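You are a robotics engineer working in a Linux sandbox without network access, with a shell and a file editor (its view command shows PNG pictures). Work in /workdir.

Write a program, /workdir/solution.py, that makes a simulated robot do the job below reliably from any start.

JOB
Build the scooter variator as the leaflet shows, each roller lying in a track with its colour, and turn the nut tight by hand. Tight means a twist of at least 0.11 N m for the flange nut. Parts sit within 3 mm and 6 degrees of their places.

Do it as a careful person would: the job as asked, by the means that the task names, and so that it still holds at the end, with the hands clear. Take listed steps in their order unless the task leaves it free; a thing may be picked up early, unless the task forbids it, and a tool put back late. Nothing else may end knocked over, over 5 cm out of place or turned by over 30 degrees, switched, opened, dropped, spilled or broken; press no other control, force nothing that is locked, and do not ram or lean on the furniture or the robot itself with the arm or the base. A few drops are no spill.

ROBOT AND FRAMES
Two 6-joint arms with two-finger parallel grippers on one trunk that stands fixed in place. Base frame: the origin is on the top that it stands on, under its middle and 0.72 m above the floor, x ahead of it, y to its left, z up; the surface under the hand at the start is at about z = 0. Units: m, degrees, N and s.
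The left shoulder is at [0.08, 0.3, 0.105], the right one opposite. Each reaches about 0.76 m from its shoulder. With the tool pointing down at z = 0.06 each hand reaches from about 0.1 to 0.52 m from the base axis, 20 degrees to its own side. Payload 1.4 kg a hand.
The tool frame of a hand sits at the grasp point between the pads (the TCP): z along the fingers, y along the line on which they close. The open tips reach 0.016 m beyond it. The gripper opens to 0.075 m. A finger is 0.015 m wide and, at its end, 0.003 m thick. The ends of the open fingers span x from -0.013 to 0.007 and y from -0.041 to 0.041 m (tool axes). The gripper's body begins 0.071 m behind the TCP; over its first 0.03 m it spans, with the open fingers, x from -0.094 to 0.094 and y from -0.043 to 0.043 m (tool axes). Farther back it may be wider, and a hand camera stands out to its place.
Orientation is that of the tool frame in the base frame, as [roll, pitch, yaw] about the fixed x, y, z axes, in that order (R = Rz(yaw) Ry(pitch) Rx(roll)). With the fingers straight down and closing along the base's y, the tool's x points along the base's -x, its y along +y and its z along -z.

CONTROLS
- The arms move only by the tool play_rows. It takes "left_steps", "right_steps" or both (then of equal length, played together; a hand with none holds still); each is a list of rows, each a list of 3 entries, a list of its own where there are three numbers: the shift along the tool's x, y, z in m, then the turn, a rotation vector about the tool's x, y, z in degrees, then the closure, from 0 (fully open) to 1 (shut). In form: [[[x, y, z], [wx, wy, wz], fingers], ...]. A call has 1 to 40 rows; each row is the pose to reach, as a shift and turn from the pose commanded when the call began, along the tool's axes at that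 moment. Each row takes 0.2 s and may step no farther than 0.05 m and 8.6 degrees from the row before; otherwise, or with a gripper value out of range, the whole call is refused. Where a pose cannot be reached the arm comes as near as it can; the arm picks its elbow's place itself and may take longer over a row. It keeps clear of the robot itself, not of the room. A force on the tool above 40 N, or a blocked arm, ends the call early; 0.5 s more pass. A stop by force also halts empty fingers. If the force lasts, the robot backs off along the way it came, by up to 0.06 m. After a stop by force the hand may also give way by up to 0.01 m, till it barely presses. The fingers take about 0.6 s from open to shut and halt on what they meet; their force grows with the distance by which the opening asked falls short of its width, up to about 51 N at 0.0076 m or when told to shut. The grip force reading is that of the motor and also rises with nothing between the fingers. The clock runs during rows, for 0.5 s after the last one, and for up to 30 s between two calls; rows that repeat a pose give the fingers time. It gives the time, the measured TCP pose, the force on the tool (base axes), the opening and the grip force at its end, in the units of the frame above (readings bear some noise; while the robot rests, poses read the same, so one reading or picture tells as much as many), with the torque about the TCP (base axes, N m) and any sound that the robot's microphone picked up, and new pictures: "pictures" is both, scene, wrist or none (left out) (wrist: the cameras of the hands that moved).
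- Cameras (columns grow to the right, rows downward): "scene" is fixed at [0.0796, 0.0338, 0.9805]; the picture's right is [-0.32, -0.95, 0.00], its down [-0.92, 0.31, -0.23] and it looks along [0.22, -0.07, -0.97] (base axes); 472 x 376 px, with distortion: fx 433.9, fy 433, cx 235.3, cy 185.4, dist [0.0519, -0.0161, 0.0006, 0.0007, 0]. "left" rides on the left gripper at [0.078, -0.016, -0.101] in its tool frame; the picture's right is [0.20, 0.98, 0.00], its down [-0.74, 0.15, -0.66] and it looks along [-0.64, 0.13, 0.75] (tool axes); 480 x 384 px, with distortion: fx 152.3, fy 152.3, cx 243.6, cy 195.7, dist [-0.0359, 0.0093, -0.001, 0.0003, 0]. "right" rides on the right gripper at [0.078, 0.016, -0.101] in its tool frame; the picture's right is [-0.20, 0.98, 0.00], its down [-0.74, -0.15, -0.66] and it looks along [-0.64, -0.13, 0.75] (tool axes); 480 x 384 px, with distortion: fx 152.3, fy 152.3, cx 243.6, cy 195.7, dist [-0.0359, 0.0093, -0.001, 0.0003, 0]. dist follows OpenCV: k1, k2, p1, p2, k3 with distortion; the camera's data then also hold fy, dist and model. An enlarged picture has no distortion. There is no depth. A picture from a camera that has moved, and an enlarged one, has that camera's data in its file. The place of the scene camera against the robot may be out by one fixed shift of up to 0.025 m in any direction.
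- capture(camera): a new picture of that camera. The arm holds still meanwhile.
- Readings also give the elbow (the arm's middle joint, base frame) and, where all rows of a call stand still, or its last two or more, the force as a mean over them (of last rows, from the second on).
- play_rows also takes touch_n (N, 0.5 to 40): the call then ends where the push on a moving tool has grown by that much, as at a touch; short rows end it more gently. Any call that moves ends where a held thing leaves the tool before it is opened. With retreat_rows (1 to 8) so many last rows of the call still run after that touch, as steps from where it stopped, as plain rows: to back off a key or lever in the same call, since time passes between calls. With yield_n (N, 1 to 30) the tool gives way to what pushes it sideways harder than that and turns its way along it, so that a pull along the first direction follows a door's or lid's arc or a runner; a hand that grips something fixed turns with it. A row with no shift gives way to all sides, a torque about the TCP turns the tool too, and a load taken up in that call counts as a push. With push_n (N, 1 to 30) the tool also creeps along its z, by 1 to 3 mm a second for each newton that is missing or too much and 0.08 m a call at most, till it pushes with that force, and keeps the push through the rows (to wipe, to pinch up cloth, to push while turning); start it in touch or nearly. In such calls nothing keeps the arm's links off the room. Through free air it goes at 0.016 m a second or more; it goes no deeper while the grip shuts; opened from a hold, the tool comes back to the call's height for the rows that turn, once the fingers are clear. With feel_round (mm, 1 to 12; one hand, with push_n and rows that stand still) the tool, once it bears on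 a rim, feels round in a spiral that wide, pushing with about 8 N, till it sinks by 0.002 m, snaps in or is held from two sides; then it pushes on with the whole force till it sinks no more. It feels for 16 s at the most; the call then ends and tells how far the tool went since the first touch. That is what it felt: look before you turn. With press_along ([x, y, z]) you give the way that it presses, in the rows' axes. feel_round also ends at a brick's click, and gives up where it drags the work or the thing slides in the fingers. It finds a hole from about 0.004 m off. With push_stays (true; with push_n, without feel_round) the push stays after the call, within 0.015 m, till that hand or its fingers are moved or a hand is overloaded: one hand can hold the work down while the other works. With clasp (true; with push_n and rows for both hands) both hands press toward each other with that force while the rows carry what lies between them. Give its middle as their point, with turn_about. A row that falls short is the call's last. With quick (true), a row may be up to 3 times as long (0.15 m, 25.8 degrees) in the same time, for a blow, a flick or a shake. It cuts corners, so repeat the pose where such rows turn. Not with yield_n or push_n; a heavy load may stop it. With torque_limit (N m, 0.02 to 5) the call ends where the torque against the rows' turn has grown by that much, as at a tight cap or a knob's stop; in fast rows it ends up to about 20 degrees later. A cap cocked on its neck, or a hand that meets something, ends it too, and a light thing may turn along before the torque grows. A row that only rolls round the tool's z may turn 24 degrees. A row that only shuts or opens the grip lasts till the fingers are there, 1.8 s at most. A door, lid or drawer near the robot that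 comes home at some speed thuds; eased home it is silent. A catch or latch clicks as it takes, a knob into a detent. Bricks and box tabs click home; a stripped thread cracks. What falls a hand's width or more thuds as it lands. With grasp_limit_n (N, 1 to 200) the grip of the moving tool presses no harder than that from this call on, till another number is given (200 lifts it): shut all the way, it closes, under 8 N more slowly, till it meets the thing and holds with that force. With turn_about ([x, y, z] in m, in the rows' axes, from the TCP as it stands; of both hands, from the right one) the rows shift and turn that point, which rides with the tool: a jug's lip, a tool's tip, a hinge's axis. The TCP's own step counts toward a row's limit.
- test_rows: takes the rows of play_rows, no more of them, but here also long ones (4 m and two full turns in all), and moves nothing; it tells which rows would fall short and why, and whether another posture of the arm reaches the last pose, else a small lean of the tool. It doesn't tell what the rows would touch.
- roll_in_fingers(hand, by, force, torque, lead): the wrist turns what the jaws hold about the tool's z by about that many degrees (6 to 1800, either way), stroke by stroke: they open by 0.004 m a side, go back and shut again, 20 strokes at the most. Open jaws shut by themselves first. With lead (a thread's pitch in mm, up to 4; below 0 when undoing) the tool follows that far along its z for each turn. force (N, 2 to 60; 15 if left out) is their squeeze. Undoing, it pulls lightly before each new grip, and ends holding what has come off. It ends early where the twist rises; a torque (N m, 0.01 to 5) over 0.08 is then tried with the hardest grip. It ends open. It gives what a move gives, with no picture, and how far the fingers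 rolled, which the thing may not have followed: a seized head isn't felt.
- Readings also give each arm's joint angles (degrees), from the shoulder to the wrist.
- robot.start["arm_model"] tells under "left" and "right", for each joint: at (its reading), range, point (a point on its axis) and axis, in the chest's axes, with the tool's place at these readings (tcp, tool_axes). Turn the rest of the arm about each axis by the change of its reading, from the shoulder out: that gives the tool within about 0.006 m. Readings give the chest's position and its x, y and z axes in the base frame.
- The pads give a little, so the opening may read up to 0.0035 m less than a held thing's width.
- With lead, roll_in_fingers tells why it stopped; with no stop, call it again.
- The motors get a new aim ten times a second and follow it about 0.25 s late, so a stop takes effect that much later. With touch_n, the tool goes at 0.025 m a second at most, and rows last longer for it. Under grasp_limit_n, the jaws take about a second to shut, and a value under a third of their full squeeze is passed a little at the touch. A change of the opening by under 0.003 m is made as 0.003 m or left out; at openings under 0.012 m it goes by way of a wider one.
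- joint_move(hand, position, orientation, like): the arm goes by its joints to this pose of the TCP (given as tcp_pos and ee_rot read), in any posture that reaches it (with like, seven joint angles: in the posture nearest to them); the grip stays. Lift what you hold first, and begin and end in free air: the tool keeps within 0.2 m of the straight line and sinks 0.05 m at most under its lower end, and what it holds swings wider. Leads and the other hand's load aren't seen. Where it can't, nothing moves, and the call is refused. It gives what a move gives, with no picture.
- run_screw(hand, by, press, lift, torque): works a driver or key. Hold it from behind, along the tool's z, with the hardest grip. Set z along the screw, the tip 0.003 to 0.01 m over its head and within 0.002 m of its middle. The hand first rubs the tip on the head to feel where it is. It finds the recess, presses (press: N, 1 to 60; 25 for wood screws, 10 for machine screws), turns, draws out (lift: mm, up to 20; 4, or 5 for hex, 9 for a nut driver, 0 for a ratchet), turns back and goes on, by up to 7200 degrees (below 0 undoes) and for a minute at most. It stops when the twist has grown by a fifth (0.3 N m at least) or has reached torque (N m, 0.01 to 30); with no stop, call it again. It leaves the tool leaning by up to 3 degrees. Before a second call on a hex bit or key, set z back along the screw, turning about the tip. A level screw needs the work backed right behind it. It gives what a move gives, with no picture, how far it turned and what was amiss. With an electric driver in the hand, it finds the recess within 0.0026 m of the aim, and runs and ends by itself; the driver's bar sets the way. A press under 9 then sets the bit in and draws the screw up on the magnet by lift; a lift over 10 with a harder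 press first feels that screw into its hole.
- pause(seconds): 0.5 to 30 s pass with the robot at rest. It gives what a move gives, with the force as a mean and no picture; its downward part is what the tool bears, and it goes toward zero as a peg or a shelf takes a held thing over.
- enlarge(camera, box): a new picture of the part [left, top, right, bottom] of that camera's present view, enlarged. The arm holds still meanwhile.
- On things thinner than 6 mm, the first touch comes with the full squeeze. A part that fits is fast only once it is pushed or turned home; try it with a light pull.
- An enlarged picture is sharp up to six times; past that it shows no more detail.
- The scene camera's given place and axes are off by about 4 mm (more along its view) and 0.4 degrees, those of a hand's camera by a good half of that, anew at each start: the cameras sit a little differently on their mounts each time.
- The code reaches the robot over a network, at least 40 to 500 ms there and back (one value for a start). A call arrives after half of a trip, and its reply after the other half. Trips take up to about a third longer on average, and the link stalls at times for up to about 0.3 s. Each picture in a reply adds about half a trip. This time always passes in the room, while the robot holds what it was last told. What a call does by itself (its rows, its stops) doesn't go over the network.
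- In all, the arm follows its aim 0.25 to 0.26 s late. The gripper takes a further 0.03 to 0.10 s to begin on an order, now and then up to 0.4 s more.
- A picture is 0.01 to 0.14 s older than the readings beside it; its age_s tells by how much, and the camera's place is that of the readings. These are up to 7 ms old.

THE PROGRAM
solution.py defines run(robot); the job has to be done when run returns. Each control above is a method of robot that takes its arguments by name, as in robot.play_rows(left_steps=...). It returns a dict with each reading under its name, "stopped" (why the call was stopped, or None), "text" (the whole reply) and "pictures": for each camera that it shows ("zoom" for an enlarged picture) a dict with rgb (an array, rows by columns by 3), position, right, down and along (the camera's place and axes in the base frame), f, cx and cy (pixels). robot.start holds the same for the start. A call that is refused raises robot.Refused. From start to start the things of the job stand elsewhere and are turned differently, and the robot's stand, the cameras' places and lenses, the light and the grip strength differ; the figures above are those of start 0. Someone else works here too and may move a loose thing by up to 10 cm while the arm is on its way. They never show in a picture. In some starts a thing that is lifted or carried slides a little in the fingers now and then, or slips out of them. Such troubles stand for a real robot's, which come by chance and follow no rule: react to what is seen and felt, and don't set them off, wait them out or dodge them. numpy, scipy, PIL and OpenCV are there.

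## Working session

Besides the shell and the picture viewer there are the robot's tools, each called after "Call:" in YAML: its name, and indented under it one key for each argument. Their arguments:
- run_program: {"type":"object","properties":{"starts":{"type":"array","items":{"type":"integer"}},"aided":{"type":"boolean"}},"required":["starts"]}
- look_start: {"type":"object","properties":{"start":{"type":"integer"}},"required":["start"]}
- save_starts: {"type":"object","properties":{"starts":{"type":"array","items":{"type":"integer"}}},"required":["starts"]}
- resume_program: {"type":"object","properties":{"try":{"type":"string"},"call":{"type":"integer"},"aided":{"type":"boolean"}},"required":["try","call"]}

Start 0 reads:
clock: 0.0
left_tcp_pos: [0.3963, 0.2971, 0.1216]
left_ee_rot: [-179.8, -1.6, -179.9]
left_wrist_force: [0.9, 0.1, 0.3]
left_torque: [0.01, 0.0, 0.0]
left_gripper_width: 0.075
left_finger_force: 0.1
left_joint angles: [0.3, 25.9, 0.0, 73.7, 81.9, 89.8, 0.4]
left_elbow: [0.195, 0.2989, 0.3429]
right_tcp_pos: [0.3991, -0.2971, 0.1268]
right_ee_rot: [179.8, -1.1, 179.9]
right_wrist_force: [0.4, 0.2, 0.4]
right_torque: [-0.01, 0.0, 0.01]
right_gripper_width: 0.075
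right_finger_force: 0.1
right_joint angles: [0.3, 26.3, 0.0, 72.0, 82.9, 89.8, 0.4]
right_elbow: [0.1971, -0.299, 0.3419]
chest position: [0.0001, -0.0002, 0.1049]
chest axes: [[1.0, 0.0, 0.0], [0.0, 1.0, 0.0], [0.0, 0.0, 1.0]]
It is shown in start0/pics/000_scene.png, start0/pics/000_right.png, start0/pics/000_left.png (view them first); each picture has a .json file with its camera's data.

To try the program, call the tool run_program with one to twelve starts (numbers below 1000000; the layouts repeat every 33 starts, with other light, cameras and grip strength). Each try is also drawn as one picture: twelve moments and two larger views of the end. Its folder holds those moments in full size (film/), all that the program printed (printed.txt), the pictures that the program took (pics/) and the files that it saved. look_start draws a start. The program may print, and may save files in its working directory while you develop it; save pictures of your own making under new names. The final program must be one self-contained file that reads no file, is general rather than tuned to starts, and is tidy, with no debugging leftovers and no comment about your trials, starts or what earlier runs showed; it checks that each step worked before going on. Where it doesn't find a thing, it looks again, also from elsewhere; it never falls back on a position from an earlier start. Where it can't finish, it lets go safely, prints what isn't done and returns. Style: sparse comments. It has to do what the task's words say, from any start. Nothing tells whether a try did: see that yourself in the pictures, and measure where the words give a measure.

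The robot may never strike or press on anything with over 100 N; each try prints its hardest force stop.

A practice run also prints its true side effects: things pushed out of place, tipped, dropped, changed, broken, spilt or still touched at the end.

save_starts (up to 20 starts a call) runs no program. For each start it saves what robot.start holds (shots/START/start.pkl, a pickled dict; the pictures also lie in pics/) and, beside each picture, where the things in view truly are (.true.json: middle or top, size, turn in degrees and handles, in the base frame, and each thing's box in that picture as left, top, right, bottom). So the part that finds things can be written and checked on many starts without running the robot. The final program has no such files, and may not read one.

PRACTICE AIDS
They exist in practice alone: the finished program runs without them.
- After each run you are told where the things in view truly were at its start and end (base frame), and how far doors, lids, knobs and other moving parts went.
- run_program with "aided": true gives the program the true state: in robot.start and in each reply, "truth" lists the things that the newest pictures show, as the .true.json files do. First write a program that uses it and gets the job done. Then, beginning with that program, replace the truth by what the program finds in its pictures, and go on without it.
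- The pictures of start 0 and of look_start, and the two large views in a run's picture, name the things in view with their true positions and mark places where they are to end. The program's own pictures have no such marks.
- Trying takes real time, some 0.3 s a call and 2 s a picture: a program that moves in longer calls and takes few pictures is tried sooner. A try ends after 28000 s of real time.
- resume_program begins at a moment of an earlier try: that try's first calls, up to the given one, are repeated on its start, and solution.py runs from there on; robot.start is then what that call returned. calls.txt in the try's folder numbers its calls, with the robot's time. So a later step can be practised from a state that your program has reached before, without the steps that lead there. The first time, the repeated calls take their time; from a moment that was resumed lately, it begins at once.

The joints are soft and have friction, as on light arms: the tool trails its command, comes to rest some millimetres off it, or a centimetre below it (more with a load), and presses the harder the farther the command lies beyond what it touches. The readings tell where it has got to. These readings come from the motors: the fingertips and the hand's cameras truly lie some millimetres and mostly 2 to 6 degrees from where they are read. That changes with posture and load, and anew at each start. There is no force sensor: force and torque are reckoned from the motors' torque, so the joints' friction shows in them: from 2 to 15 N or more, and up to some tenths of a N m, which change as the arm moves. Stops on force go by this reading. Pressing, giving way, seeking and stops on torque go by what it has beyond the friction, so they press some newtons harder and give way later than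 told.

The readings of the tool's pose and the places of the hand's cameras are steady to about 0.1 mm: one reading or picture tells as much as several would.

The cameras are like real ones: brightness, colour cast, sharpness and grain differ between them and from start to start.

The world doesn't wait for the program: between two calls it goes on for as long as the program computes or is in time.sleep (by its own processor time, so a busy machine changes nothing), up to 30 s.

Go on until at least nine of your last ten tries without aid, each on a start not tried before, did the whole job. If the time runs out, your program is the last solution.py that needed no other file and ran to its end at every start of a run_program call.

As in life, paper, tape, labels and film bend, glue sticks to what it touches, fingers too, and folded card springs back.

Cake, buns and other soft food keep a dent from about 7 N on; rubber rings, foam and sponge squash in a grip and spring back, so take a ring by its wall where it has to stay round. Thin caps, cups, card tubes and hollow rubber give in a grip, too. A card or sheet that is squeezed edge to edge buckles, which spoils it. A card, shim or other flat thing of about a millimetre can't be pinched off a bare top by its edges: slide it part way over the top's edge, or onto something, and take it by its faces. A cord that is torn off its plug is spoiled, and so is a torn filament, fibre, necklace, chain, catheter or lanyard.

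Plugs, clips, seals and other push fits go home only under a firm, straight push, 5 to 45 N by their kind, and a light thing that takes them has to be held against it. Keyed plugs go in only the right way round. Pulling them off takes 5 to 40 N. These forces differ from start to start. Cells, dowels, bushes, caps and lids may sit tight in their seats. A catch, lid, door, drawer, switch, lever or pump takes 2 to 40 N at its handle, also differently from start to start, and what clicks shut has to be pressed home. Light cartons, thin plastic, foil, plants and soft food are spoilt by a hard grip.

```bash
cd /workdir; ls -laR . | head -50; nproc; free -g; python3 -c "import cv2, numpy, scipy; print(cv2.__version__, numpy.__version__, scipy.__version__)"
```

```text
.:
total 16
drwxr-xr-x  4 agent agent 4096 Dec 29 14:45 .
drwxr-xr-x 22 root  root  4096 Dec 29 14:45 ..
drwxr-xr-x  2 agent agent 4096 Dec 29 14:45 pics
drwxr-xr-x  3 agent agent 4096 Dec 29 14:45 start0

./pics:
total 8
drwxr-xr-x 2 agent agent 4096 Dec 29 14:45 .
drwxr-xr-x 4 agent agent 4096 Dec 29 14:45 ..

./start0:
total 12
drwxr-xr-x 3 agent agent 4096 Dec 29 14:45 .
drwxr-xr-x 4 agent agent 4096 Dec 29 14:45 ..
drwxr-xr-x 2 agent agent 4096 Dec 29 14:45 pics

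./start0/pics:
total 852
drwxr-xr-x 2 agent agent   4096 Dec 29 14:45 .
drwxr-xr-x 3 agent agent   4096 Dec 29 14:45 ..
-rw-r--r-- 1 agent agent    275 Jan  1  1970 000_left.json
-rw-r--r-- 1 agent agent 270445 Jan  1  1970 000_left.png
-rw-r--r-- 1 agent agent    277 Jan  1  1970 000_right.json
-rw-r--r-- 1 agent agent 270783 Jan  1  1970 000_right.png
-rw-r--r-- 1 agent agent    276 Jan  1  1970 000_scene.json
-rw-r--r-- 1 agent agent 301918 Jan  1  1970 000_scene.png
2
               total        used        free      shared  buff/cache   available
Mem:               3           0           3           0           0           3
Swap:              0           0           0
4.12.0 2.3.5 1.16.1
```

View /workdir/start0/pics/000_scene.png

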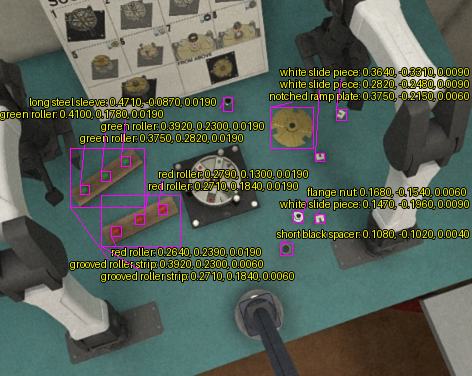

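View /workdir/start0/pics/000_right.png

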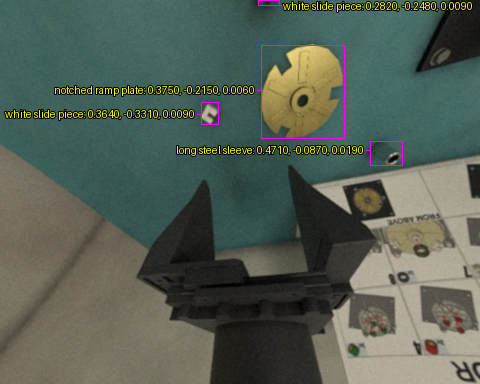

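View /workdir/start0/pics/000_left.png

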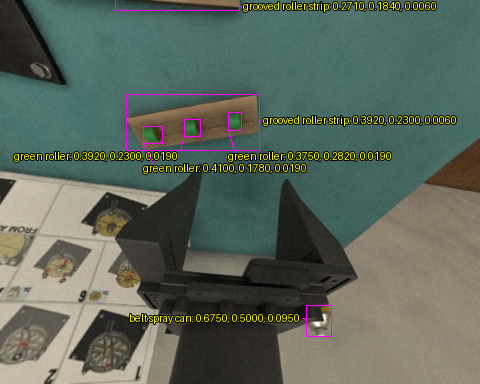

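Call:
save_starts:
  starts: [0,1,2,3,4,5,6,7,8,9,10,11,12,13,14,15,16,17,18,19]

```text
shots/0: start.pkl, pics/000_scene.true.json, pics/000_right.true.json, pics/000_left.true.json
shots/1: start.pkl, pics/000_scene.true.json, pics/000_right.true.json, pics/000_left.true.json
shots/2: start.pkl, pics/000_scene.true.json, pics/000_right.true.json, pics/000_left.true.json
shots/3: start.pkl, pics/000_scene.true.json, pics/000_right.true.json, pics/000_left.true.json
shots/4: start.pkl, pics/000_scene.true.json, pics/000_right.true.json, pics/000_left.true.json
shots/5: start.pkl, pics/000_scene.true.json, pics/000_right.true.json, pics/000_left.true.json
shots/6: start.pkl, pics/000_scene.true.json, pics/000_right.true.json, pics/000_left.true.json
shots/7: start.pkl, pics/000_scene.true.json, pics/000_right.true.json, pics/000_left.true.json
shots/8: start.pkl, pics/000_scene.true.json, pics/000_right.true.json, pics/000_left.true.json
shots/9: start.pkl, pics/000_scene.true.json, pics/000_right.true.json, pics/000_left.true.json
shots/10: start.pkl, pics/000_scene.true.json, pics/000_right.true.json, pics/000_left.true.json
shots/11: start.pkl, pics/000_scene.true.json, pics/000_right.true.json, pics/000_left.true.json
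shots/12: start.pkl, pics/000_scene.true.json, pics/000_right.true.json, pics/000_left.true.json
shots/13: start.pkl, pics/000_scene.true.json, pics/000_right.true.json, pics/000_left.true.json
shots/14: start.pkl, pics/000_scene.true.json, pics/000_right.true.json, pics/000_left.true.json
shots/15: start.pkl, pics/000_scene.true.json, pics/000_right.true.json, pics/000_left.true.json
shots/16: start.pkl, pics/000_scene.true.json, pics/000_right.true.json, pics/000_left.true.json
shots/17: start.pkl, pics/000_scene.true.json, pics/000_right.true.json, pics/000_left.true.json
shots/18: start.pkl, pics/000_scene.true.json, pics/000_right.true.json, pics/000_left.true.json
shots/19: start.pkl, pics/000_scene.true.json, pics/000_right.true.json, pics/000_left.true.json
```

```bash
cd /workdir; cat start0/pics/*.json; ls -R shots | head -40
```

```text
{"position": [0.3208, 0.2814, 0.2244], "right": [-0.205, 0.9787, 0.0043], "down": [0.7563, 0.1557, 0.6355], "along": [0.6214, 0.1336, -0.7721], "f": 152.3, "cx": 243.6, "cy": 195.7, "fy": 152.3, "dist": [-0.0359, 0.0093, -0.001, 0.0003, 0], "model": "radial", "age_s": 0.041}{"position": [0.3226, -0.2808, 0.2294], "right": [0.2026, 0.9793, 0.0009], "down": [0.7516, -0.1561, 0.6409], "along": [0.6277, -0.1292, -0.7677], "f": 152.3, "cx": 243.6, "cy": 195.7, "fy": 152.3, "dist": [-0.0359, 0.0093, -0.001, 0.0003, 0], "model": "radial", "age_s": 0.02}{"position": [0.0796, 0.0338, 0.9805], "right": [-0.3188, -0.9478, 0.0], "down": [-0.9229, 0.3104, -0.2279], "along": [0.216, -0.0726, -0.9737], "f": 433.9, "cx": 235.3, "cy": 185.4, "fy": 433.0, "dist": [0.0519, -0.0161, 0.0006, 0.0007, 0], "model": "radial", "age_s": 0.047}shots:
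0
1
10
11
12
13
14
15
16
17
18
19
2
3
4
5
6
7
8
9

shots/0:
pics
start.pkl

shots/0/pics:
000_left.json
000_left.png
000_left.true.json
000_right.json
000_right.png
000_right.true.json
000_scene.json
000_scene.png
000_scene.true.json

shots/1:
pics
start.pkl
```

```bash
cd /workdir; cat shots/0/pics/000_scene.true.json; echo; python3 -c "
import pickle
d=pickle.load(open('shots/0/start.pkl','rb'))
for k,v in d.items():
    if k=='pictures':
        for c,p in v.items(): print(c,{a:(b if a!='rgb' else b.shape) for a,b in p.items()})
    else: print(k,':',v)
"
```

```text
{"time_s": 0.0, "things": [{"name": "long steel sleeve", "centre": [0.471, -0.087, 0.019], "size": [0.021, 0.021, 0.039], "yaw": -13.0, "tilt": 0, "foot_top_z": [0.0, 0.039], "box": [223, 97, 232, 111]}, {"name": "red roller", "centre": [0.264, 0.239, 0.019], "size": [0.018, 0.018, 0.014], "yaw": -172.0, "tilt": 90, "foot_top_z": [0.01, 0.028], "box": [111, 226, 121, 236]}, {"name": "red roller", "centre": [0.271, 0.184, 0.019], "size": [0.018, 0.018, 0.014], "yaw": -172.0, "tilt": 90, "foot_top_z": [0.01, 0.028], "box": [135, 214, 144, 224]}, {"name": "red roller", "centre": [0.279, 0.13, 0.019], "size": [0.018, 0.018, 0.014], "yaw": -172.0, "tilt": 90, "foot_top_z": [0.01, 0.028], "box": [158, 204, 167, 214]}, {"name": "green roller", "centre": [0.375, 0.282, 0.019], "size": [0.018, 0.018, 0.014], "yaw": -161.0, "tilt": 90, "foot_top_z": [0.01, 0.028], "box": [80, 185, 89, 194]}, {"name": "green roller", "centre": [0.392, 0.23, 0.019], "size": [0.018, 0.018, 0.014], "yaw": -161.0, "tilt": 90, "foot_top_z": [0.01, 0.028], "box": [101, 171, 110, 181]}, {"name": "green roller", "centre": [0.41, 0.178, 0.019], "size": [0.018, 0.018, 0.014], "yaw": -161.0, "tilt": 90, "foot_top_z": [0.01, 0.028], "box": [121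, 156, 130, 166]}, {"name": "notched ramp plate", "centre": [0.375, -0.215, 0.006], "size": [0.099, 0.101, 0.011], "yaw": -62.0, "tilt": 0, "foot_top_z": [0.0, 0.011], "box": [270, 107, 313, 148]}, {"name": "white slide piece", "centre": [0.147, -0.196, 0.009], "size": [0.014, 0.018, 0.017], "yaw": 174.0, "tilt": 0, "foot_top_z": [0.0, 0.017], "box": [315, 214, 324, 223]}, {"name": "white slide piece", "centre": [0.282, -0.248, 0.009], "size": [0.014, 0.018, 0.017], "yaw": -9.0, "tilt": 0, "foot_top_z": [0.0, 0.017], "box": [315, 153, 324, 161]}, {"name": "white slide piece", "centre": [0.364, -0.331, 0.009], "size": [0.014, 0.018, 0.017], "yaw": 41.0, "tilt": 0, "foot_top_z": [0.0, 0.017], "box": [336, 109, 346, 120]}, {"name": "short black spacer", "centre": [0.108, -0.102, 0.004], "size": [0.026, 0.026, 0.008], "yaw": -96.0, "tilt": 0, "foot_top_z": [0.0, 0.008], "box": [280, 243, 292, 255]}, {"name": "flange nut", "centre": [0.168, -0.154, 0.006], "size": [0.024, 0.024, 0.012], "yaw": -143.0, "tilt": 0, "foot_top_z": [0.0, 0.012], "box": [293, 211, 303, 222]}, {"name": "grooved roller strip", "centre": [0.392, 0.23, 0.006], "size": [0.17, 0.044, 0.012], "yaw": -71.0, "tilt": 0, "foot_top_z": [0.0, 0.013], "box": [70, 148, 144, 207]}, {"name": "grooved roller strip", "centre": [0.271, 0.184, 0.006], "size": [0.17, 0.044, 0.012], "yaw": -82.0, "tilt": 0, "foot_top_z": [0.0, 0.013], "box": [101, 195, 180, 246]}, {"name": "belt spray can", "centre": [0.675, 0.5, 0.095], "size": [0.064, 0.064, 0.19], "yaw": -65.0, "tilt": 0, "foot_top_z": [0.0, 0.19]}]}
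stopped : None
text : clock: 0.0
left_tcp_pos: [0.3963, 0.2971, 0.1216]
left_ee_rot: [-179.8, -1.6, -179.9]
left_wrist_force: [0.9, 0.1, 0.3]
left_torque: [0.01, 0.0, 0.0]
left_gripper_width: 0.075
left_finger_force: 0.1
left_joint angles: [0.3, 25.9, 0.0, 73.7, 81.9, 89.8, 0.4]
left_elbow: [0.195, 0.2989, 0.3429]
right_tcp_pos: [0.3991, -0.2971, 0.1268]
right_ee_rot: [179.8, -1.1, 179.9]
right_wrist_force: [0.4, 0.2, 0.4]
right_torque: [-0.01, 0.0, 0.01]
right_gripper_width: 0.075
right_finger_force: 0.1
right_joint angles: [0.3, 26.3, 0.0, 72.0, 82.9, 89.8, 0.4]
right_elbow: [0.1971, -0.299, 0.3419]
chest position: [0.0001, -0.0002, 0.1049]
chest axes: [[1.0, 0.0, 0.0], [0.0, 1.0, 0.0], [0.0, 0.0, 1.0]]
clock : 0.0
left_tcp_pos : [0.3963, 0.2971, 0.1216]
left_ee_rot : [-179.8, -1.6, -179.9]
left_wrist_force : [0.9, 0.1, 0.3]
left_torque : [0.01, 0.0, 0.0]
left_gripper_width : 0.075
left_finger_force : 0.1
left_joint angles : [0.3, 25.9, 0.0, 73.7, 81.9, 89.8, 0.4]
left_elbow : [0.195, 0.2989, 0.3429]
right_tcp_pos : [0.3991, -0.2971, 0.1268]
right_ee_rot : [179.8, -1.1, 179.9]
right_wrist_force : [0.4, 0.2, 0.4]
right_torque : [-0.01, 0.0, 0.01]
right_gripper_width : 0.075
right_finger_force : 0.1
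right_joint angles : [0.3, 26.3, 0.0, 72.0, 82.9, 89.8, 0.4]
right_elbow : [0.1971, -0.299, 0.3419]
chest position : [0.0001, -0.0002, 0.1049]
chest axes : [[1.0, 0.0, 0.0], [0.0, 1.0, 0.0], [0.0, 0.0, 1.0]]
scene {'position': array([0.0796, 0.0338, 0.9805]), 'right': array([-0.3188, -0.9478,  0.    ]), 'down': array([-0.9229,  0.3104, -0.2279]), 'along': array([ 0.216 , -0.0726, -0.9737]), 'f': 433.9, 'cx': 235.3, 'cy': 185.4, 'fy': 433.0, 'dist': array([ 0.0519, -0.0161,  0.0006,  0.0007,  0.    ]), 'model': 'radial', 'age_s': 0.047, 'rgb': (376, 472, 3)}
right {'position': array([ 0.3226, -0.2808,  0.2294]), 'right': array([2.026e-01, 9.793e-01, 9.000e-04]), 'down': array([ 0.7516, -0.1561,  0.6409]), 'along': array([ 0.6277, -0.1292, -0.7677]), 'f': 152.3, 'cx': 243.6, 'cy': 195.7, 'fy': 152.3, 'dist': array([-0.0359,  0.0093, -0.001 ,  0.0003,  0.    ]), 'model': 'radial', 'age_s': 0.02, 'rgb': (384, 480, 3)}
left {'position': array([0.3208, 0.2814, 0.2244]), 'right': array([-0.205 ,  0.9787,  0.0043]), 'down': array([0.7563, 0.1557, 0.6355]), 'along': array([ 0.6214,  0.1336, -0.7721]), 'f': 152.3, 'cx': 243.6, 'cy': 195.7, 'fy': 152.3, 'dist': array([-0.0359,  0.0093, -0.001 ,  0.0003,  0.    ]), 'model': 'radial', 'age_s': 0.041, 'rgb': (384, 480, 3)}
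arm_model : {'left': {'at': [0.34, 25.89, 0.0, 73.74, 81.95, 89.8, 0.42], 'range': [[-148.0, 173.0], [-88.0, 118.0], [0.0, 0.0], [2.0, 175.0], [-88.0, 88.0], [2.0, 178.0], [-118.0, 118.0]], 'point': [[0.06, 0.3, -0.0409], [0.08, 0.2999, 0.0], [0.08, 0.2999, 0.0], [0.1953, 0.2992, 0.2375], [0.4468, 0.2977, 0.2557], [0.4843, 0.2975, 0.1807], [0.4438, 0.2976, 0.1465]], 'axis': [[0.0, 0.0, -1.0], [0.006, 1.0, 0.0], [0.0, 0.0, 0.0], [0.006, 1.0, 0.0], [0.006, 1.0, 0.0], [0.9996, -0.006, -0.0274], [0.0274, 0.0033, 0.9996]], 'slides': [False, False, False, False, False, False, False], 'tcp': [0.3963, 0.2971, 0.0167], 'tool_axes': [[-0.9996, -0.0012, 0.0274], [-0.0013, 1.0, -0.0032], [-0.0274, -0.0033, -0.9996]]}, 'right': {'at': [0.34, 26.26, 0.0, 71.97, 82.89, 89.78, 0.39], 'range': [[-148.0, 173.0], [-88.0, 118.0], [0.0, 0.0], [2.0, 175.0], [-88.0, 88.0], [2.0, 178.0], [-118.0, 118.0]], 'point': [[0.06, -0.3, -0.0409], [0.08, -0.2999, 0.0], [0.08, -0.2999, 0.0], [0.1968, -0.2992, 0.2368], [0.4479, -0.2977, 0.2611], [0.4859, -0.2975, 0.1863], [0.4457, -0.2976, 0.1518]], 'axis': [[0.0, 0.0, 1.0], [-0.0059, 1.0, 0.0], [0.0, 0.0, 0.0], [-0.0059, 1.0, 0.0], [-0.0059, 1.0, 0.0], [-0.9998, -0.0059, 0.0196], [-0.0196, 0.0037, -0.9998]], 'slides': [False, False, False, False, False, False, False], 'tcp': [0.3992, -0.297, 0.0217], 'tool_axes': [[-0.9998, 0.0009, 0.0196], [0.001, 1.0, 0.0037], [-0.0196, 0.0037, -0.9998]]}}
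```

Call:
save_starts:
  starts: [20,21,22,23,24,25,26,27,28,29,30,31,32]

```text
shots/20: start.pkl, pics/000_scene.true.json, pics/000_right.true.json, pics/000_left.true.json
shots/21: start.pkl, pics/000_scene.true.json, pics/000_right.true.json, pics/000_left.true.json
shots/22: start.pkl, pics/000_scene.true.json, pics/000_right.true.json, pics/000_left.true.json
shots/23: start.pkl, pics/000_scene.true.json, pics/000_right.true.json, pics/000_left.true.json
shots/24: start.pkl, pics/000_scene.true.json, pics/000_right.true.json, pics/000_left.true.json
shots/25: start.pkl, pics/000_scene.true.json, pics/000_right.true.json, pics/000_left.true.json
shots/26: start.pkl, pics/000_scene.true.json, pics/000_right.true.json, pics/000_left.true.json
shots/27: start.pkl, pics/000_scene.true.json, pics/000_right.true.json, pics/000_left.true.json
shots/28: start.pkl, pics/000_scene.true.json, pics/000_right.true.json, pics/000_left.true.json
shots/29: start.pkl, pics/000_scene.true.json, pics/000_right.true.json, pics/000_left.true.json
shots/30: start.pkl, pics/000_scene.true.json, pics/000_right.true.json, pics/000_left.true.json
shots/31: start.pkl, pics/000_scene.true.json, pics/000_right.true.json, pics/000_left.true.json
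shots/32: start.pkl, pics/000_scene.true.json, pics/000_right.true.json, pics/000_left.true.json
```

```bash
cd /workdir; mkdir -p dev view; cat > dev/mont.py <<'E'
import sys
from PIL import Image, ImageDraw
def mont(files,out,cols=3,scale=1,labels=None):
    ims=[Image.open(f).convert('RGB') if isinstance(f,str) else Image.fromarray(f) for f in files]
    if scale!=1: ims=[i.resize((int(i.width*scale),int(i.height*scale)),Image.LANCZOS) for i in ims]
    w=max(i.width for i in ims);h=max(i.height for i in ims)
    rows=(len(ims)+cols-1)//cols
    M=Image.new('RGB',(w*cols,h*rows))
    for k,i in enumerate(ims):
        d=ImageDraw.Draw(i); d.text((3,3),str(labels[k]) if labels else (files[k][-28:] if isinstance(files[k],str) else str(k)),fill=(255,255,0))
        M.paste(i,((k%cols)*w,(k//cols)*h))
    M.save(out)
if __name__=='__main__':
    mont(sys.argv[4:],sys.argv[1],int(sys.argv[2]),float(sys.argv[3]))
E
python3 dev/mont.py view/m1.png 4 1 $(for i in 0 1 2 3 4 5 6 7 8 9 10 11; do echo shots/$i/pics/000_scene.png; done)
python3 dev/mont.py view/m2.png 4 1 $(for i in 12 13 14 15 16 17 18 19 20 21 22 23; do echo shots/$i/pics/000_scene.png; done)
python3 dev/mont.py view/m3.png 3 1 $(for i in 24 25 26 27 28 29 30 31 32; do echo shots/$i/pics/000_scene.png; done)
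cat > solution.py <<'E'
def run(robot):
    for box in ([60,0,280,120],[170,135,265,230],[260,95,360,175],[270,195,340,265]):
        r=robot.enlarge(camera='scene',box=box)
        print({k:(v if k!='rgb' else v.shape) for k,v in r['pictures']['zoom'].items()})
    print(r['text'])
    print(r.get('truth'))
E
```

```text
(no output)
```

View /workdir/view/m1.png

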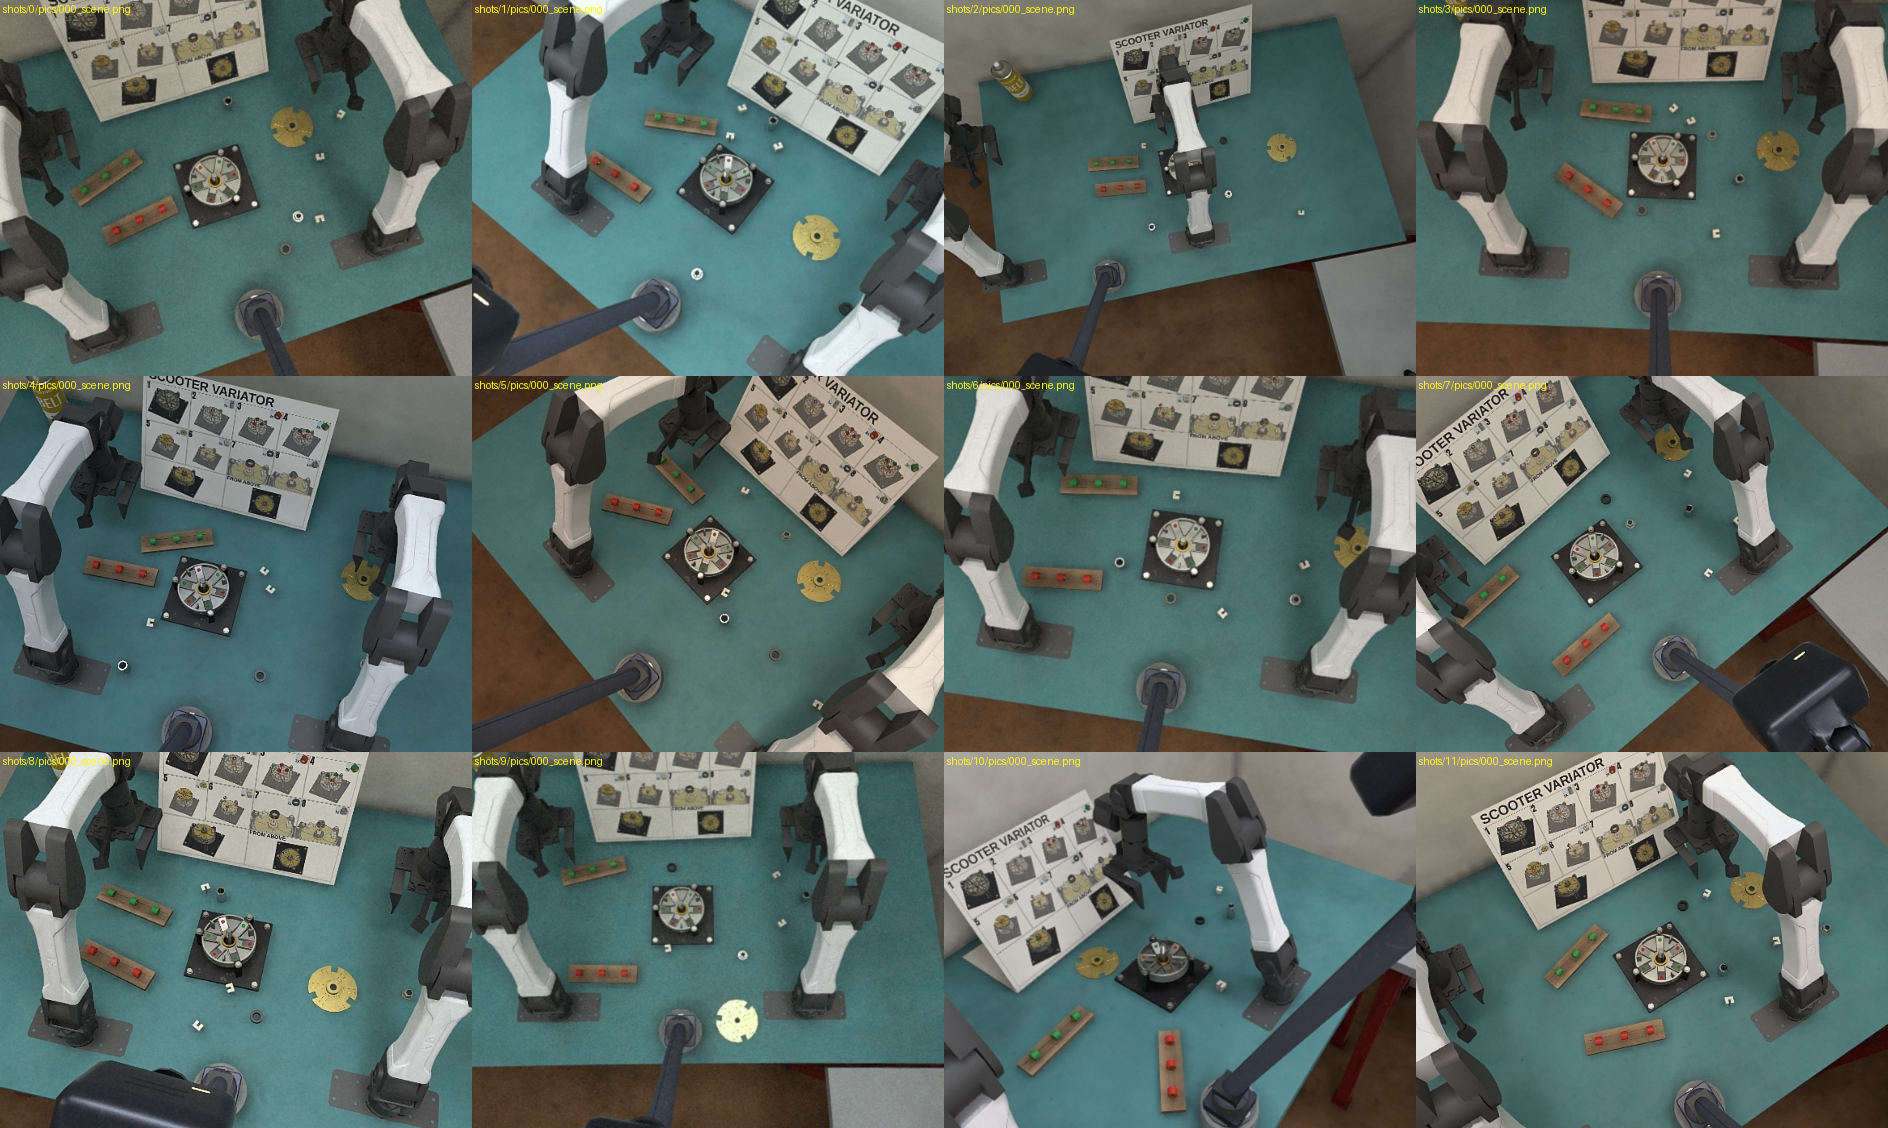

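Call:
run_program:
  starts: [0]
  aided: true

```text
start 0: the program ran to its end; ended at 0 s after 4 calls; force stops 0; side effects: none; picture: runs/003_start0/film.png
truly, at the start (base frame, m): long steel sleeve middle [0.471, -0.087, 0.019], turned -13.0 degrees; red roller middle [0.264, 0.239, 0.019], turned -172.0 degrees; red roller middle [0.271, 0.184, 0.019], turned -172.0 degrees; red roller middle [0.279, 0.13, 0.019], turned -172.0 degrees; green roller middle [0.375, 0.282, 0.019], turned -161.0 degrees; green roller middle [0.392, 0.23, 0.019], turned -161.0 degrees; green roller middle [0.41, 0.178, 0.019], turned -161.0 degrees; notched ramp plate middle [0.375, -0.215, 0.006], turned -62.0 degrees; white slide piece middle [0.147, -0.196, 0.009], turned 174.0 degrees; white slide piece middle [0.282, -0.248, 0.009], turned -9.0 degrees; white slide piece middle [0.364, -0.331, 0.009], turned 41.0 degrees; short black spacer middle [0.108, -0.102, 0.004], turned -96.0 degrees; flange nut middle [0.168, -0.154, 0.006], turned -143.0 degrees; grooved roller strip middle [0.392, 0.23, 0.006], turned -71.0 degrees; grooved roller strip middle [0.271, 0.184, 0.006], turned -82.0 degrees; belt spray can middle [0.675, 0.5, 0.095], turned -65.0 degrees
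truly, at the end (base frame, m): long steel sleeve middle [0.471, -0.087, 0.019], turned -13.0 degrees; red roller middle [0.264, 0.239, 0.019], turned -172.0 degrees; red roller middle [0.271, 0.184, 0.019], turned -172.0 degrees; red roller middle [0.279, 0.13, 0.019], turned -172.0 degrees; green roller middle [0.375, 0.282, 0.019], turned -161.0 degrees; green roller middle [0.392, 0.23, 0.019], turned -161.0 degrees; green roller middle [0.41, 0.178, 0.019], turned -161.0 degrees; notched ramp plate middle [0.375, -0.215, 0.006], turned -62.0 degrees; white slide piece middle [0.147, -0.196, 0.009], turned 174.0 degrees; white slide piece middle [0.282, -0.248, 0.009], turned -9.0 degrees; white slide piece middle [0.364, -0.331, 0.009], turned 41.0 degrees; short black spacer middle [0.108, -0.102, 0.004], turned -96.0 degrees; flange nut middle [0.168, -0.154, 0.006], turned -143.0 degrees; grooved roller strip middle [0.392, 0.23, 0.006], turned -71.0 degrees; grooved roller strip middle [0.271, 0.184, 0.006], turned -82.0 degrees; belt spray can middle [0.675, 0.5, 0.095], turned -65.0 degrees
y([ 0.216 , -0.0726, -0.9737]), 'f': 2332.4, 'cx': -137.6, 'cy': -51.7, 'age_s': 0.06, 'rgb': (376, 472, 3)}
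5.38 times; it has an f, cx and cy of its own
[{'name': 'long steel sleeve', 'centre': [0.471, -0.087, 0.019], 'size': [0.021, 0.021, 0.039], 'yaw': -13.0, 'tilt': 0, 'foot_top_z': [0.0, 0.039]}, {'name': 'red roller', 'centre': [0.264, 0.239, 0.019], 'size': [0.018, 0.018, 0.014], 'yaw': -172.0, 'tilt': 90, 'foot_top_z': [0.01, 0.028]}, {'name': 'red roller', 'centre': [0.271, 0.184, 0.019], 'size': [0.018, 0.018, 0.014], 'yaw': -172.0, 'tilt': 90, 'foot_top_z': [0.01, 0.028]}, {'name': 'red roller', 'centre': [0.279, 0.13, 0.019], 'size': [0.018, 0.018, 0.014], 'yaw': -172.0, 'tilt': 90, 'foot_top_z': [0.01, 0.028]}, {'name': 'green roller', 'centre': [0.375, 0.282, 0.019], 'size': [0.018, 0.018, 0.014], 'yaw': -161.0, 'tilt': 90, 'foot_top_z': [0.01, 0.028]}, {'name': 'green roller', 'centre': [0.392, 0.23, 0.019], 'size': [0.018, 0.018, 0.014], 'yaw': -161.0, 'tilt': 90, 'foot_top_z': [0.01, 0.028]}, {'name': 'green roller', 'centre': [0.41, 0.178, 0.019], 'size': [0.018, 0.018, 0.014], 'yaw': -161.0, 'tilt': 90, 'foot_top_z': [0.01, 0.028]}, {'name': 'notched ramp plate', 'centre': [0.375, -0.215, 0.006], 'size': [0.099, 0.101, 0.011], 'yaw': -62.0, 'tilt': 0, 'foot_top_z': [0.0, 0.011]}, {'name': 'white slide piece', 'centre': [0.147, -0.196, 0.009], 'size': [0.014, 0.018, 0.017], 'yaw': 174.0, 'tilt': 0, 'foot_top_z': [0.0, 0.017]}, {'name': 'white slide piece', 'centre': [0.282, -0.248, 0.009], 'size': [0.014, 0.018, 0.017], 'yaw': -9.0, 'tilt': 0, 'foot_top_z': [0.0, 0.017]}, {'name': 'white slide piece', 'centre': [0.364, -0.331, 0.009], 'size': [0.014, 0.018, 0.017], 'yaw': 41.0, 'tilt': 0, 'foot_top_z': [0.0, 0.017]}, {'name': 'short black spacer', 'centre': [0.108, -0.102, 0.004], 'size': [0.026, 0.026, 0.008], 'yaw': -96.0, 'tilt': 0, 'foot_top_z': [0.0, 0.008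]}, {'name': 'flange nut', 'centre': [0.168, -0.154, 0.006], 'size': [0.024, 0.024, 0.012], 'yaw': -143.0, 'tilt': 0, 'foot_top_z': [0.0, 0.012]}, {'name': 'grooved roller strip', 'centre': [0.392, 0.23, 0.006], 'size': [0.17, 0.044, 0.012], 'yaw': -71.0, 'tilt': 0, 'foot_top_z': [0.0, 0.013]}, {'name': 'grooved roller strip', 'centre': [0.271, 0.184, 0.006], 'size': [0.17, 0.044, 0.012], 'yaw': -82.0, 'tilt': 0, 'foot_top_z': [0.0, 0.013]}, {'name': 'belt spray can', 'centre': [0.675, 0.5, 0.095], 'size': [0.064, 0.064, 0.19], 'yaw': -65.0, 'tilt': 0, 'foot_top_z': [0.0, 0.19]}]
```

```bash
cd /workdir; ls -R runs/003_start0; cat runs/003_start0/calls.txt; python3 dev/mont.py view/z.png 2 2 runs/003_start0/pics/00[1-4]*.png
```

```text
runs/003_start0:
calls.txt
film
film.png
pics
printed.txt
solution.py

runs/003_start0/film:
00_0s.png
01_0s.png
02_0s.png
03_0s.png
04_0s.png
05_0s.png
06_0s.png
07_0s.png
08_0s.png
09_0s.png
10_0s.png
11_0s.png

runs/003_start0/pics:
000_left.json
000_left.png
000_right.json
000_right.png
000_scene.json
000_scene.png
001_zoom.json
001_zoom.png
002_zoom.json
002_zoom.png
003_zoom.json
003_zoom.png
004_zoom.json
004_zoom.png
1 0.1 s enlarge
2 0.1 s enlarge
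3 0.2 s enlarge
4 0.3 s enlarge
```

View /workdir/view/z.png

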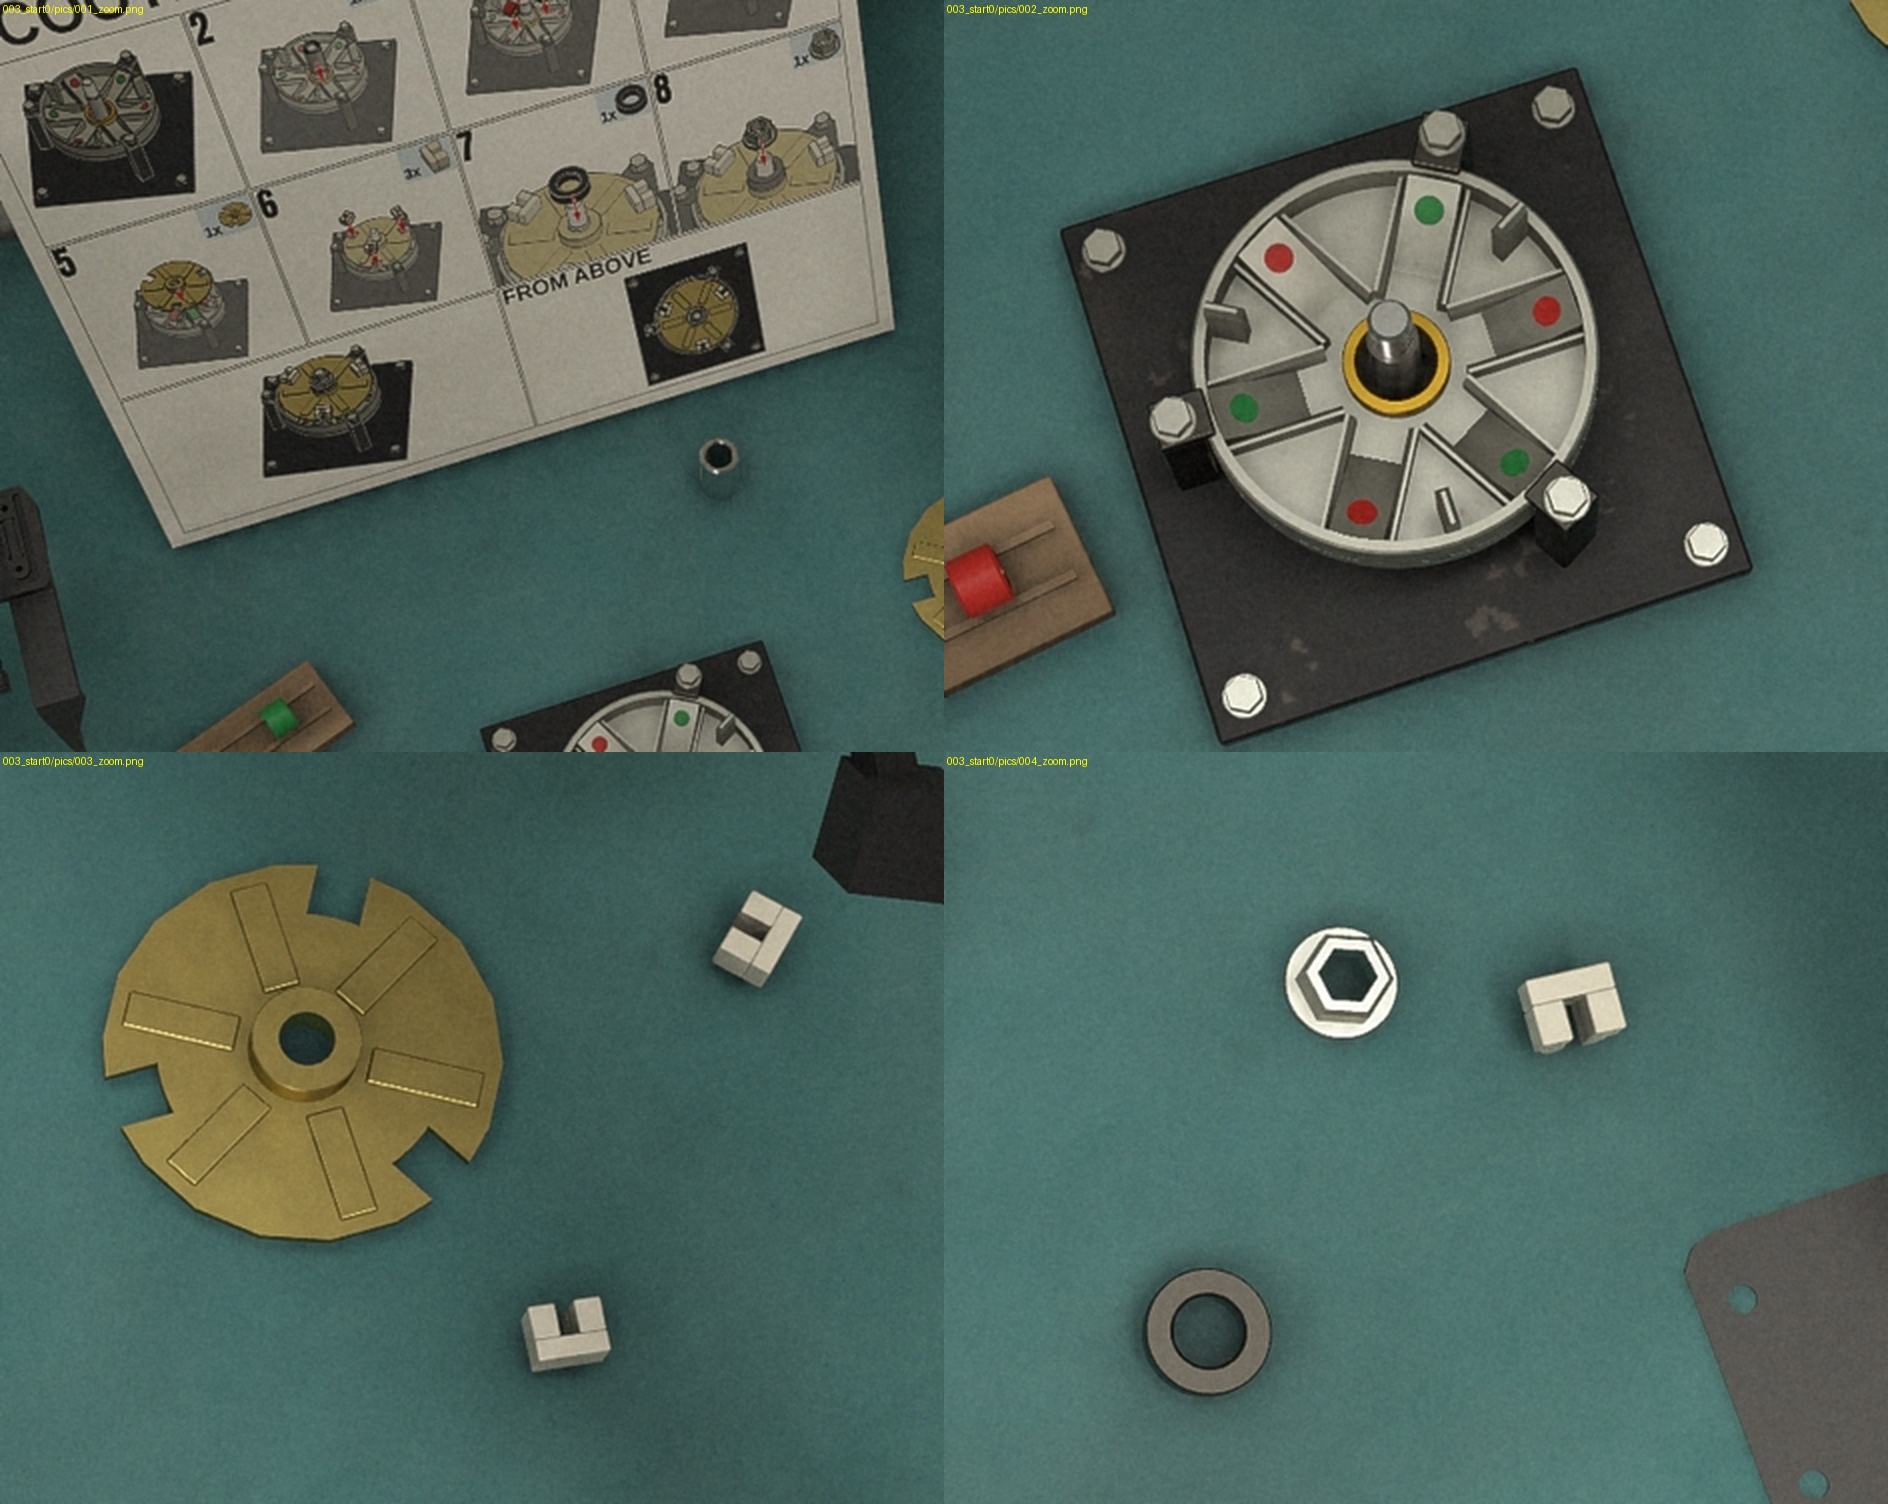

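View /workdir/runs/003_start0/film.png

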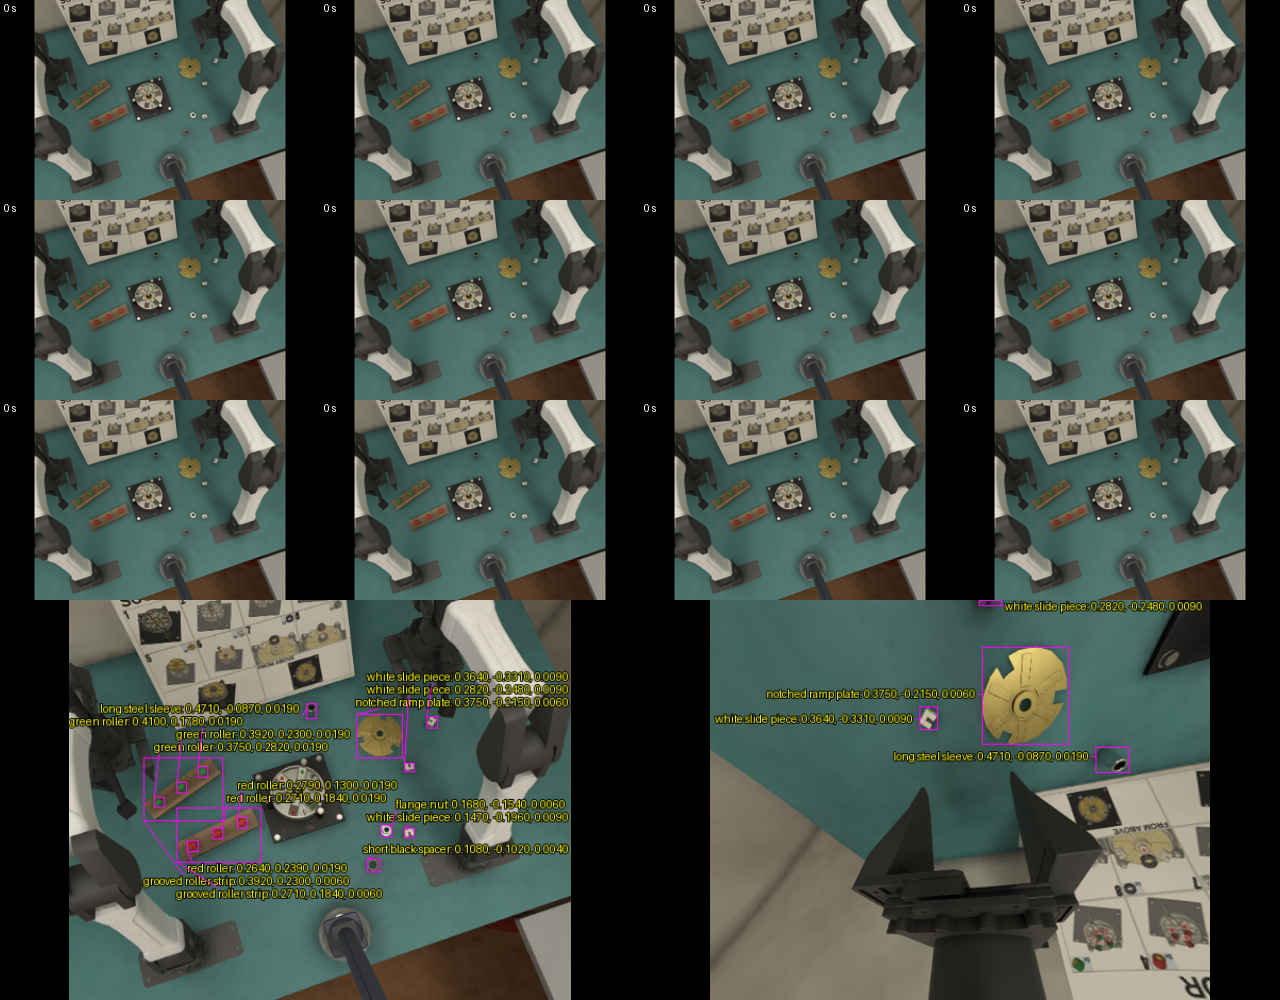

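```bash
cd /workdir; cat > solution.py <<'E'
def run(robot):
    for y in (10,50,90):
        for x in (135,185,235,275):
            r=robot.enlarge(camera='scene',box=[x,y,x+75,y+60])
    r=robot.enlarge(camera='scene',box=[150,170,255,265])
    r=robot.enlarge(camera='scene',box=[165,180,245,244])
E
```

```text
(no output)
```

Call:
run_program:
  starts: [4]

```text
start 4: the program ran to its end; ended at 4 s after 14 calls; force stops 0; side effects: none; picture: runs/004_start4/film.png
truly, at the start (base frame, m): long steel sleeve middle [0.093, 0.168, 0.019], turned -42.0 degrees; red roller middle [0.298, 0.309, 0.019], turned -177.0 degrees; red roller middle [0.301, 0.254, 0.019], turned -177.0 degrees; red roller middle [0.304, 0.199, 0.019], turned -177.0 degrees; green roller middle [0.389, 0.202, 0.019], turned -159.0 degrees; green roller middle [0.409, 0.151, 0.019], turned -159.0 degrees; green roller middle [0.429, 0.099, 0.019], turned -159.0 degrees; notched ramp plate middle [0.422, -0.292, 0.006], turned -43.0 degrees; white slide piece middle [0.342, -0.092, 0.009], turned -25.0 degrees; white slide piece middle [0.382, -0.068, 0.009], turned -24.0 degrees; white slide piece middle [0.2, 0.146, 0.009], turned -84.0 degrees; short black spacer middle [0.15, -0.114, 0.004], turned -132.0 degrees; flange nut middle [0.231, -0.328, 0.006], turned 34.0 degrees; grooved roller strip middle [0.301, 0.254, 0.006], turned -87.0 degrees; grooved roller strip middle [0.409, 0.15, 0.006], turned -69.0 degrees; leaflet middle [0.614, 0.068, 0.133], turned -92.0 degrees
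truly, at the end (base frame, m): long steel sleeve middle [0.093, 0.168, 0.019], turned -42.0 degrees; red roller middle [0.298, 0.309, 0.019], turned -177.0 degrees; red roller middle [0.301, 0.254, 0.019], turned -177.0 degrees; red roller middle [0.304, 0.199, 0.019], turned -177.0 degrees; green roller middle [0.389, 0.202, 0.019], turned -159.0 degrees; green roller middle [0.409, 0.151, 0.019], turned -159.0 degrees; green roller middle [0.429, 0.099, 0.019], turned -159.0 degrees; notched ramp plate middle [0.422, -0.292, 0.006], turned -43.0 degrees; white slide piece middle [0.342, -0.092, 0.009], turned -25.0 degrees; white slide piece middle [0.382, -0.068, 0.009], turned -24.0 degrees; white slide piece middle [0.2, 0.146, 0.009], turned -84.0 degrees; short black spacer middle [0.15, -0.114, 0.004], turned -132.0 degrees; flange nut middle [0.231, -0.328, 0.006], turned 34.0 degrees; grooved roller strip middle [0.301, 0.254, 0.006], turned -87.0 degrees; grooved roller strip middle [0.409, 0.15, 0.006], turned -69.0 degrees; leaflet middle [0.614, 0.068, 0.133], turned -92.0 degrees
```

```bash
cd /workdir; python3 dev/mont.py view/z.png 4 1 runs/004_start4/pics/00[1-9]*.png runs/004_start4/pics/01[0-4]*.png
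```

```text
(no output)
```

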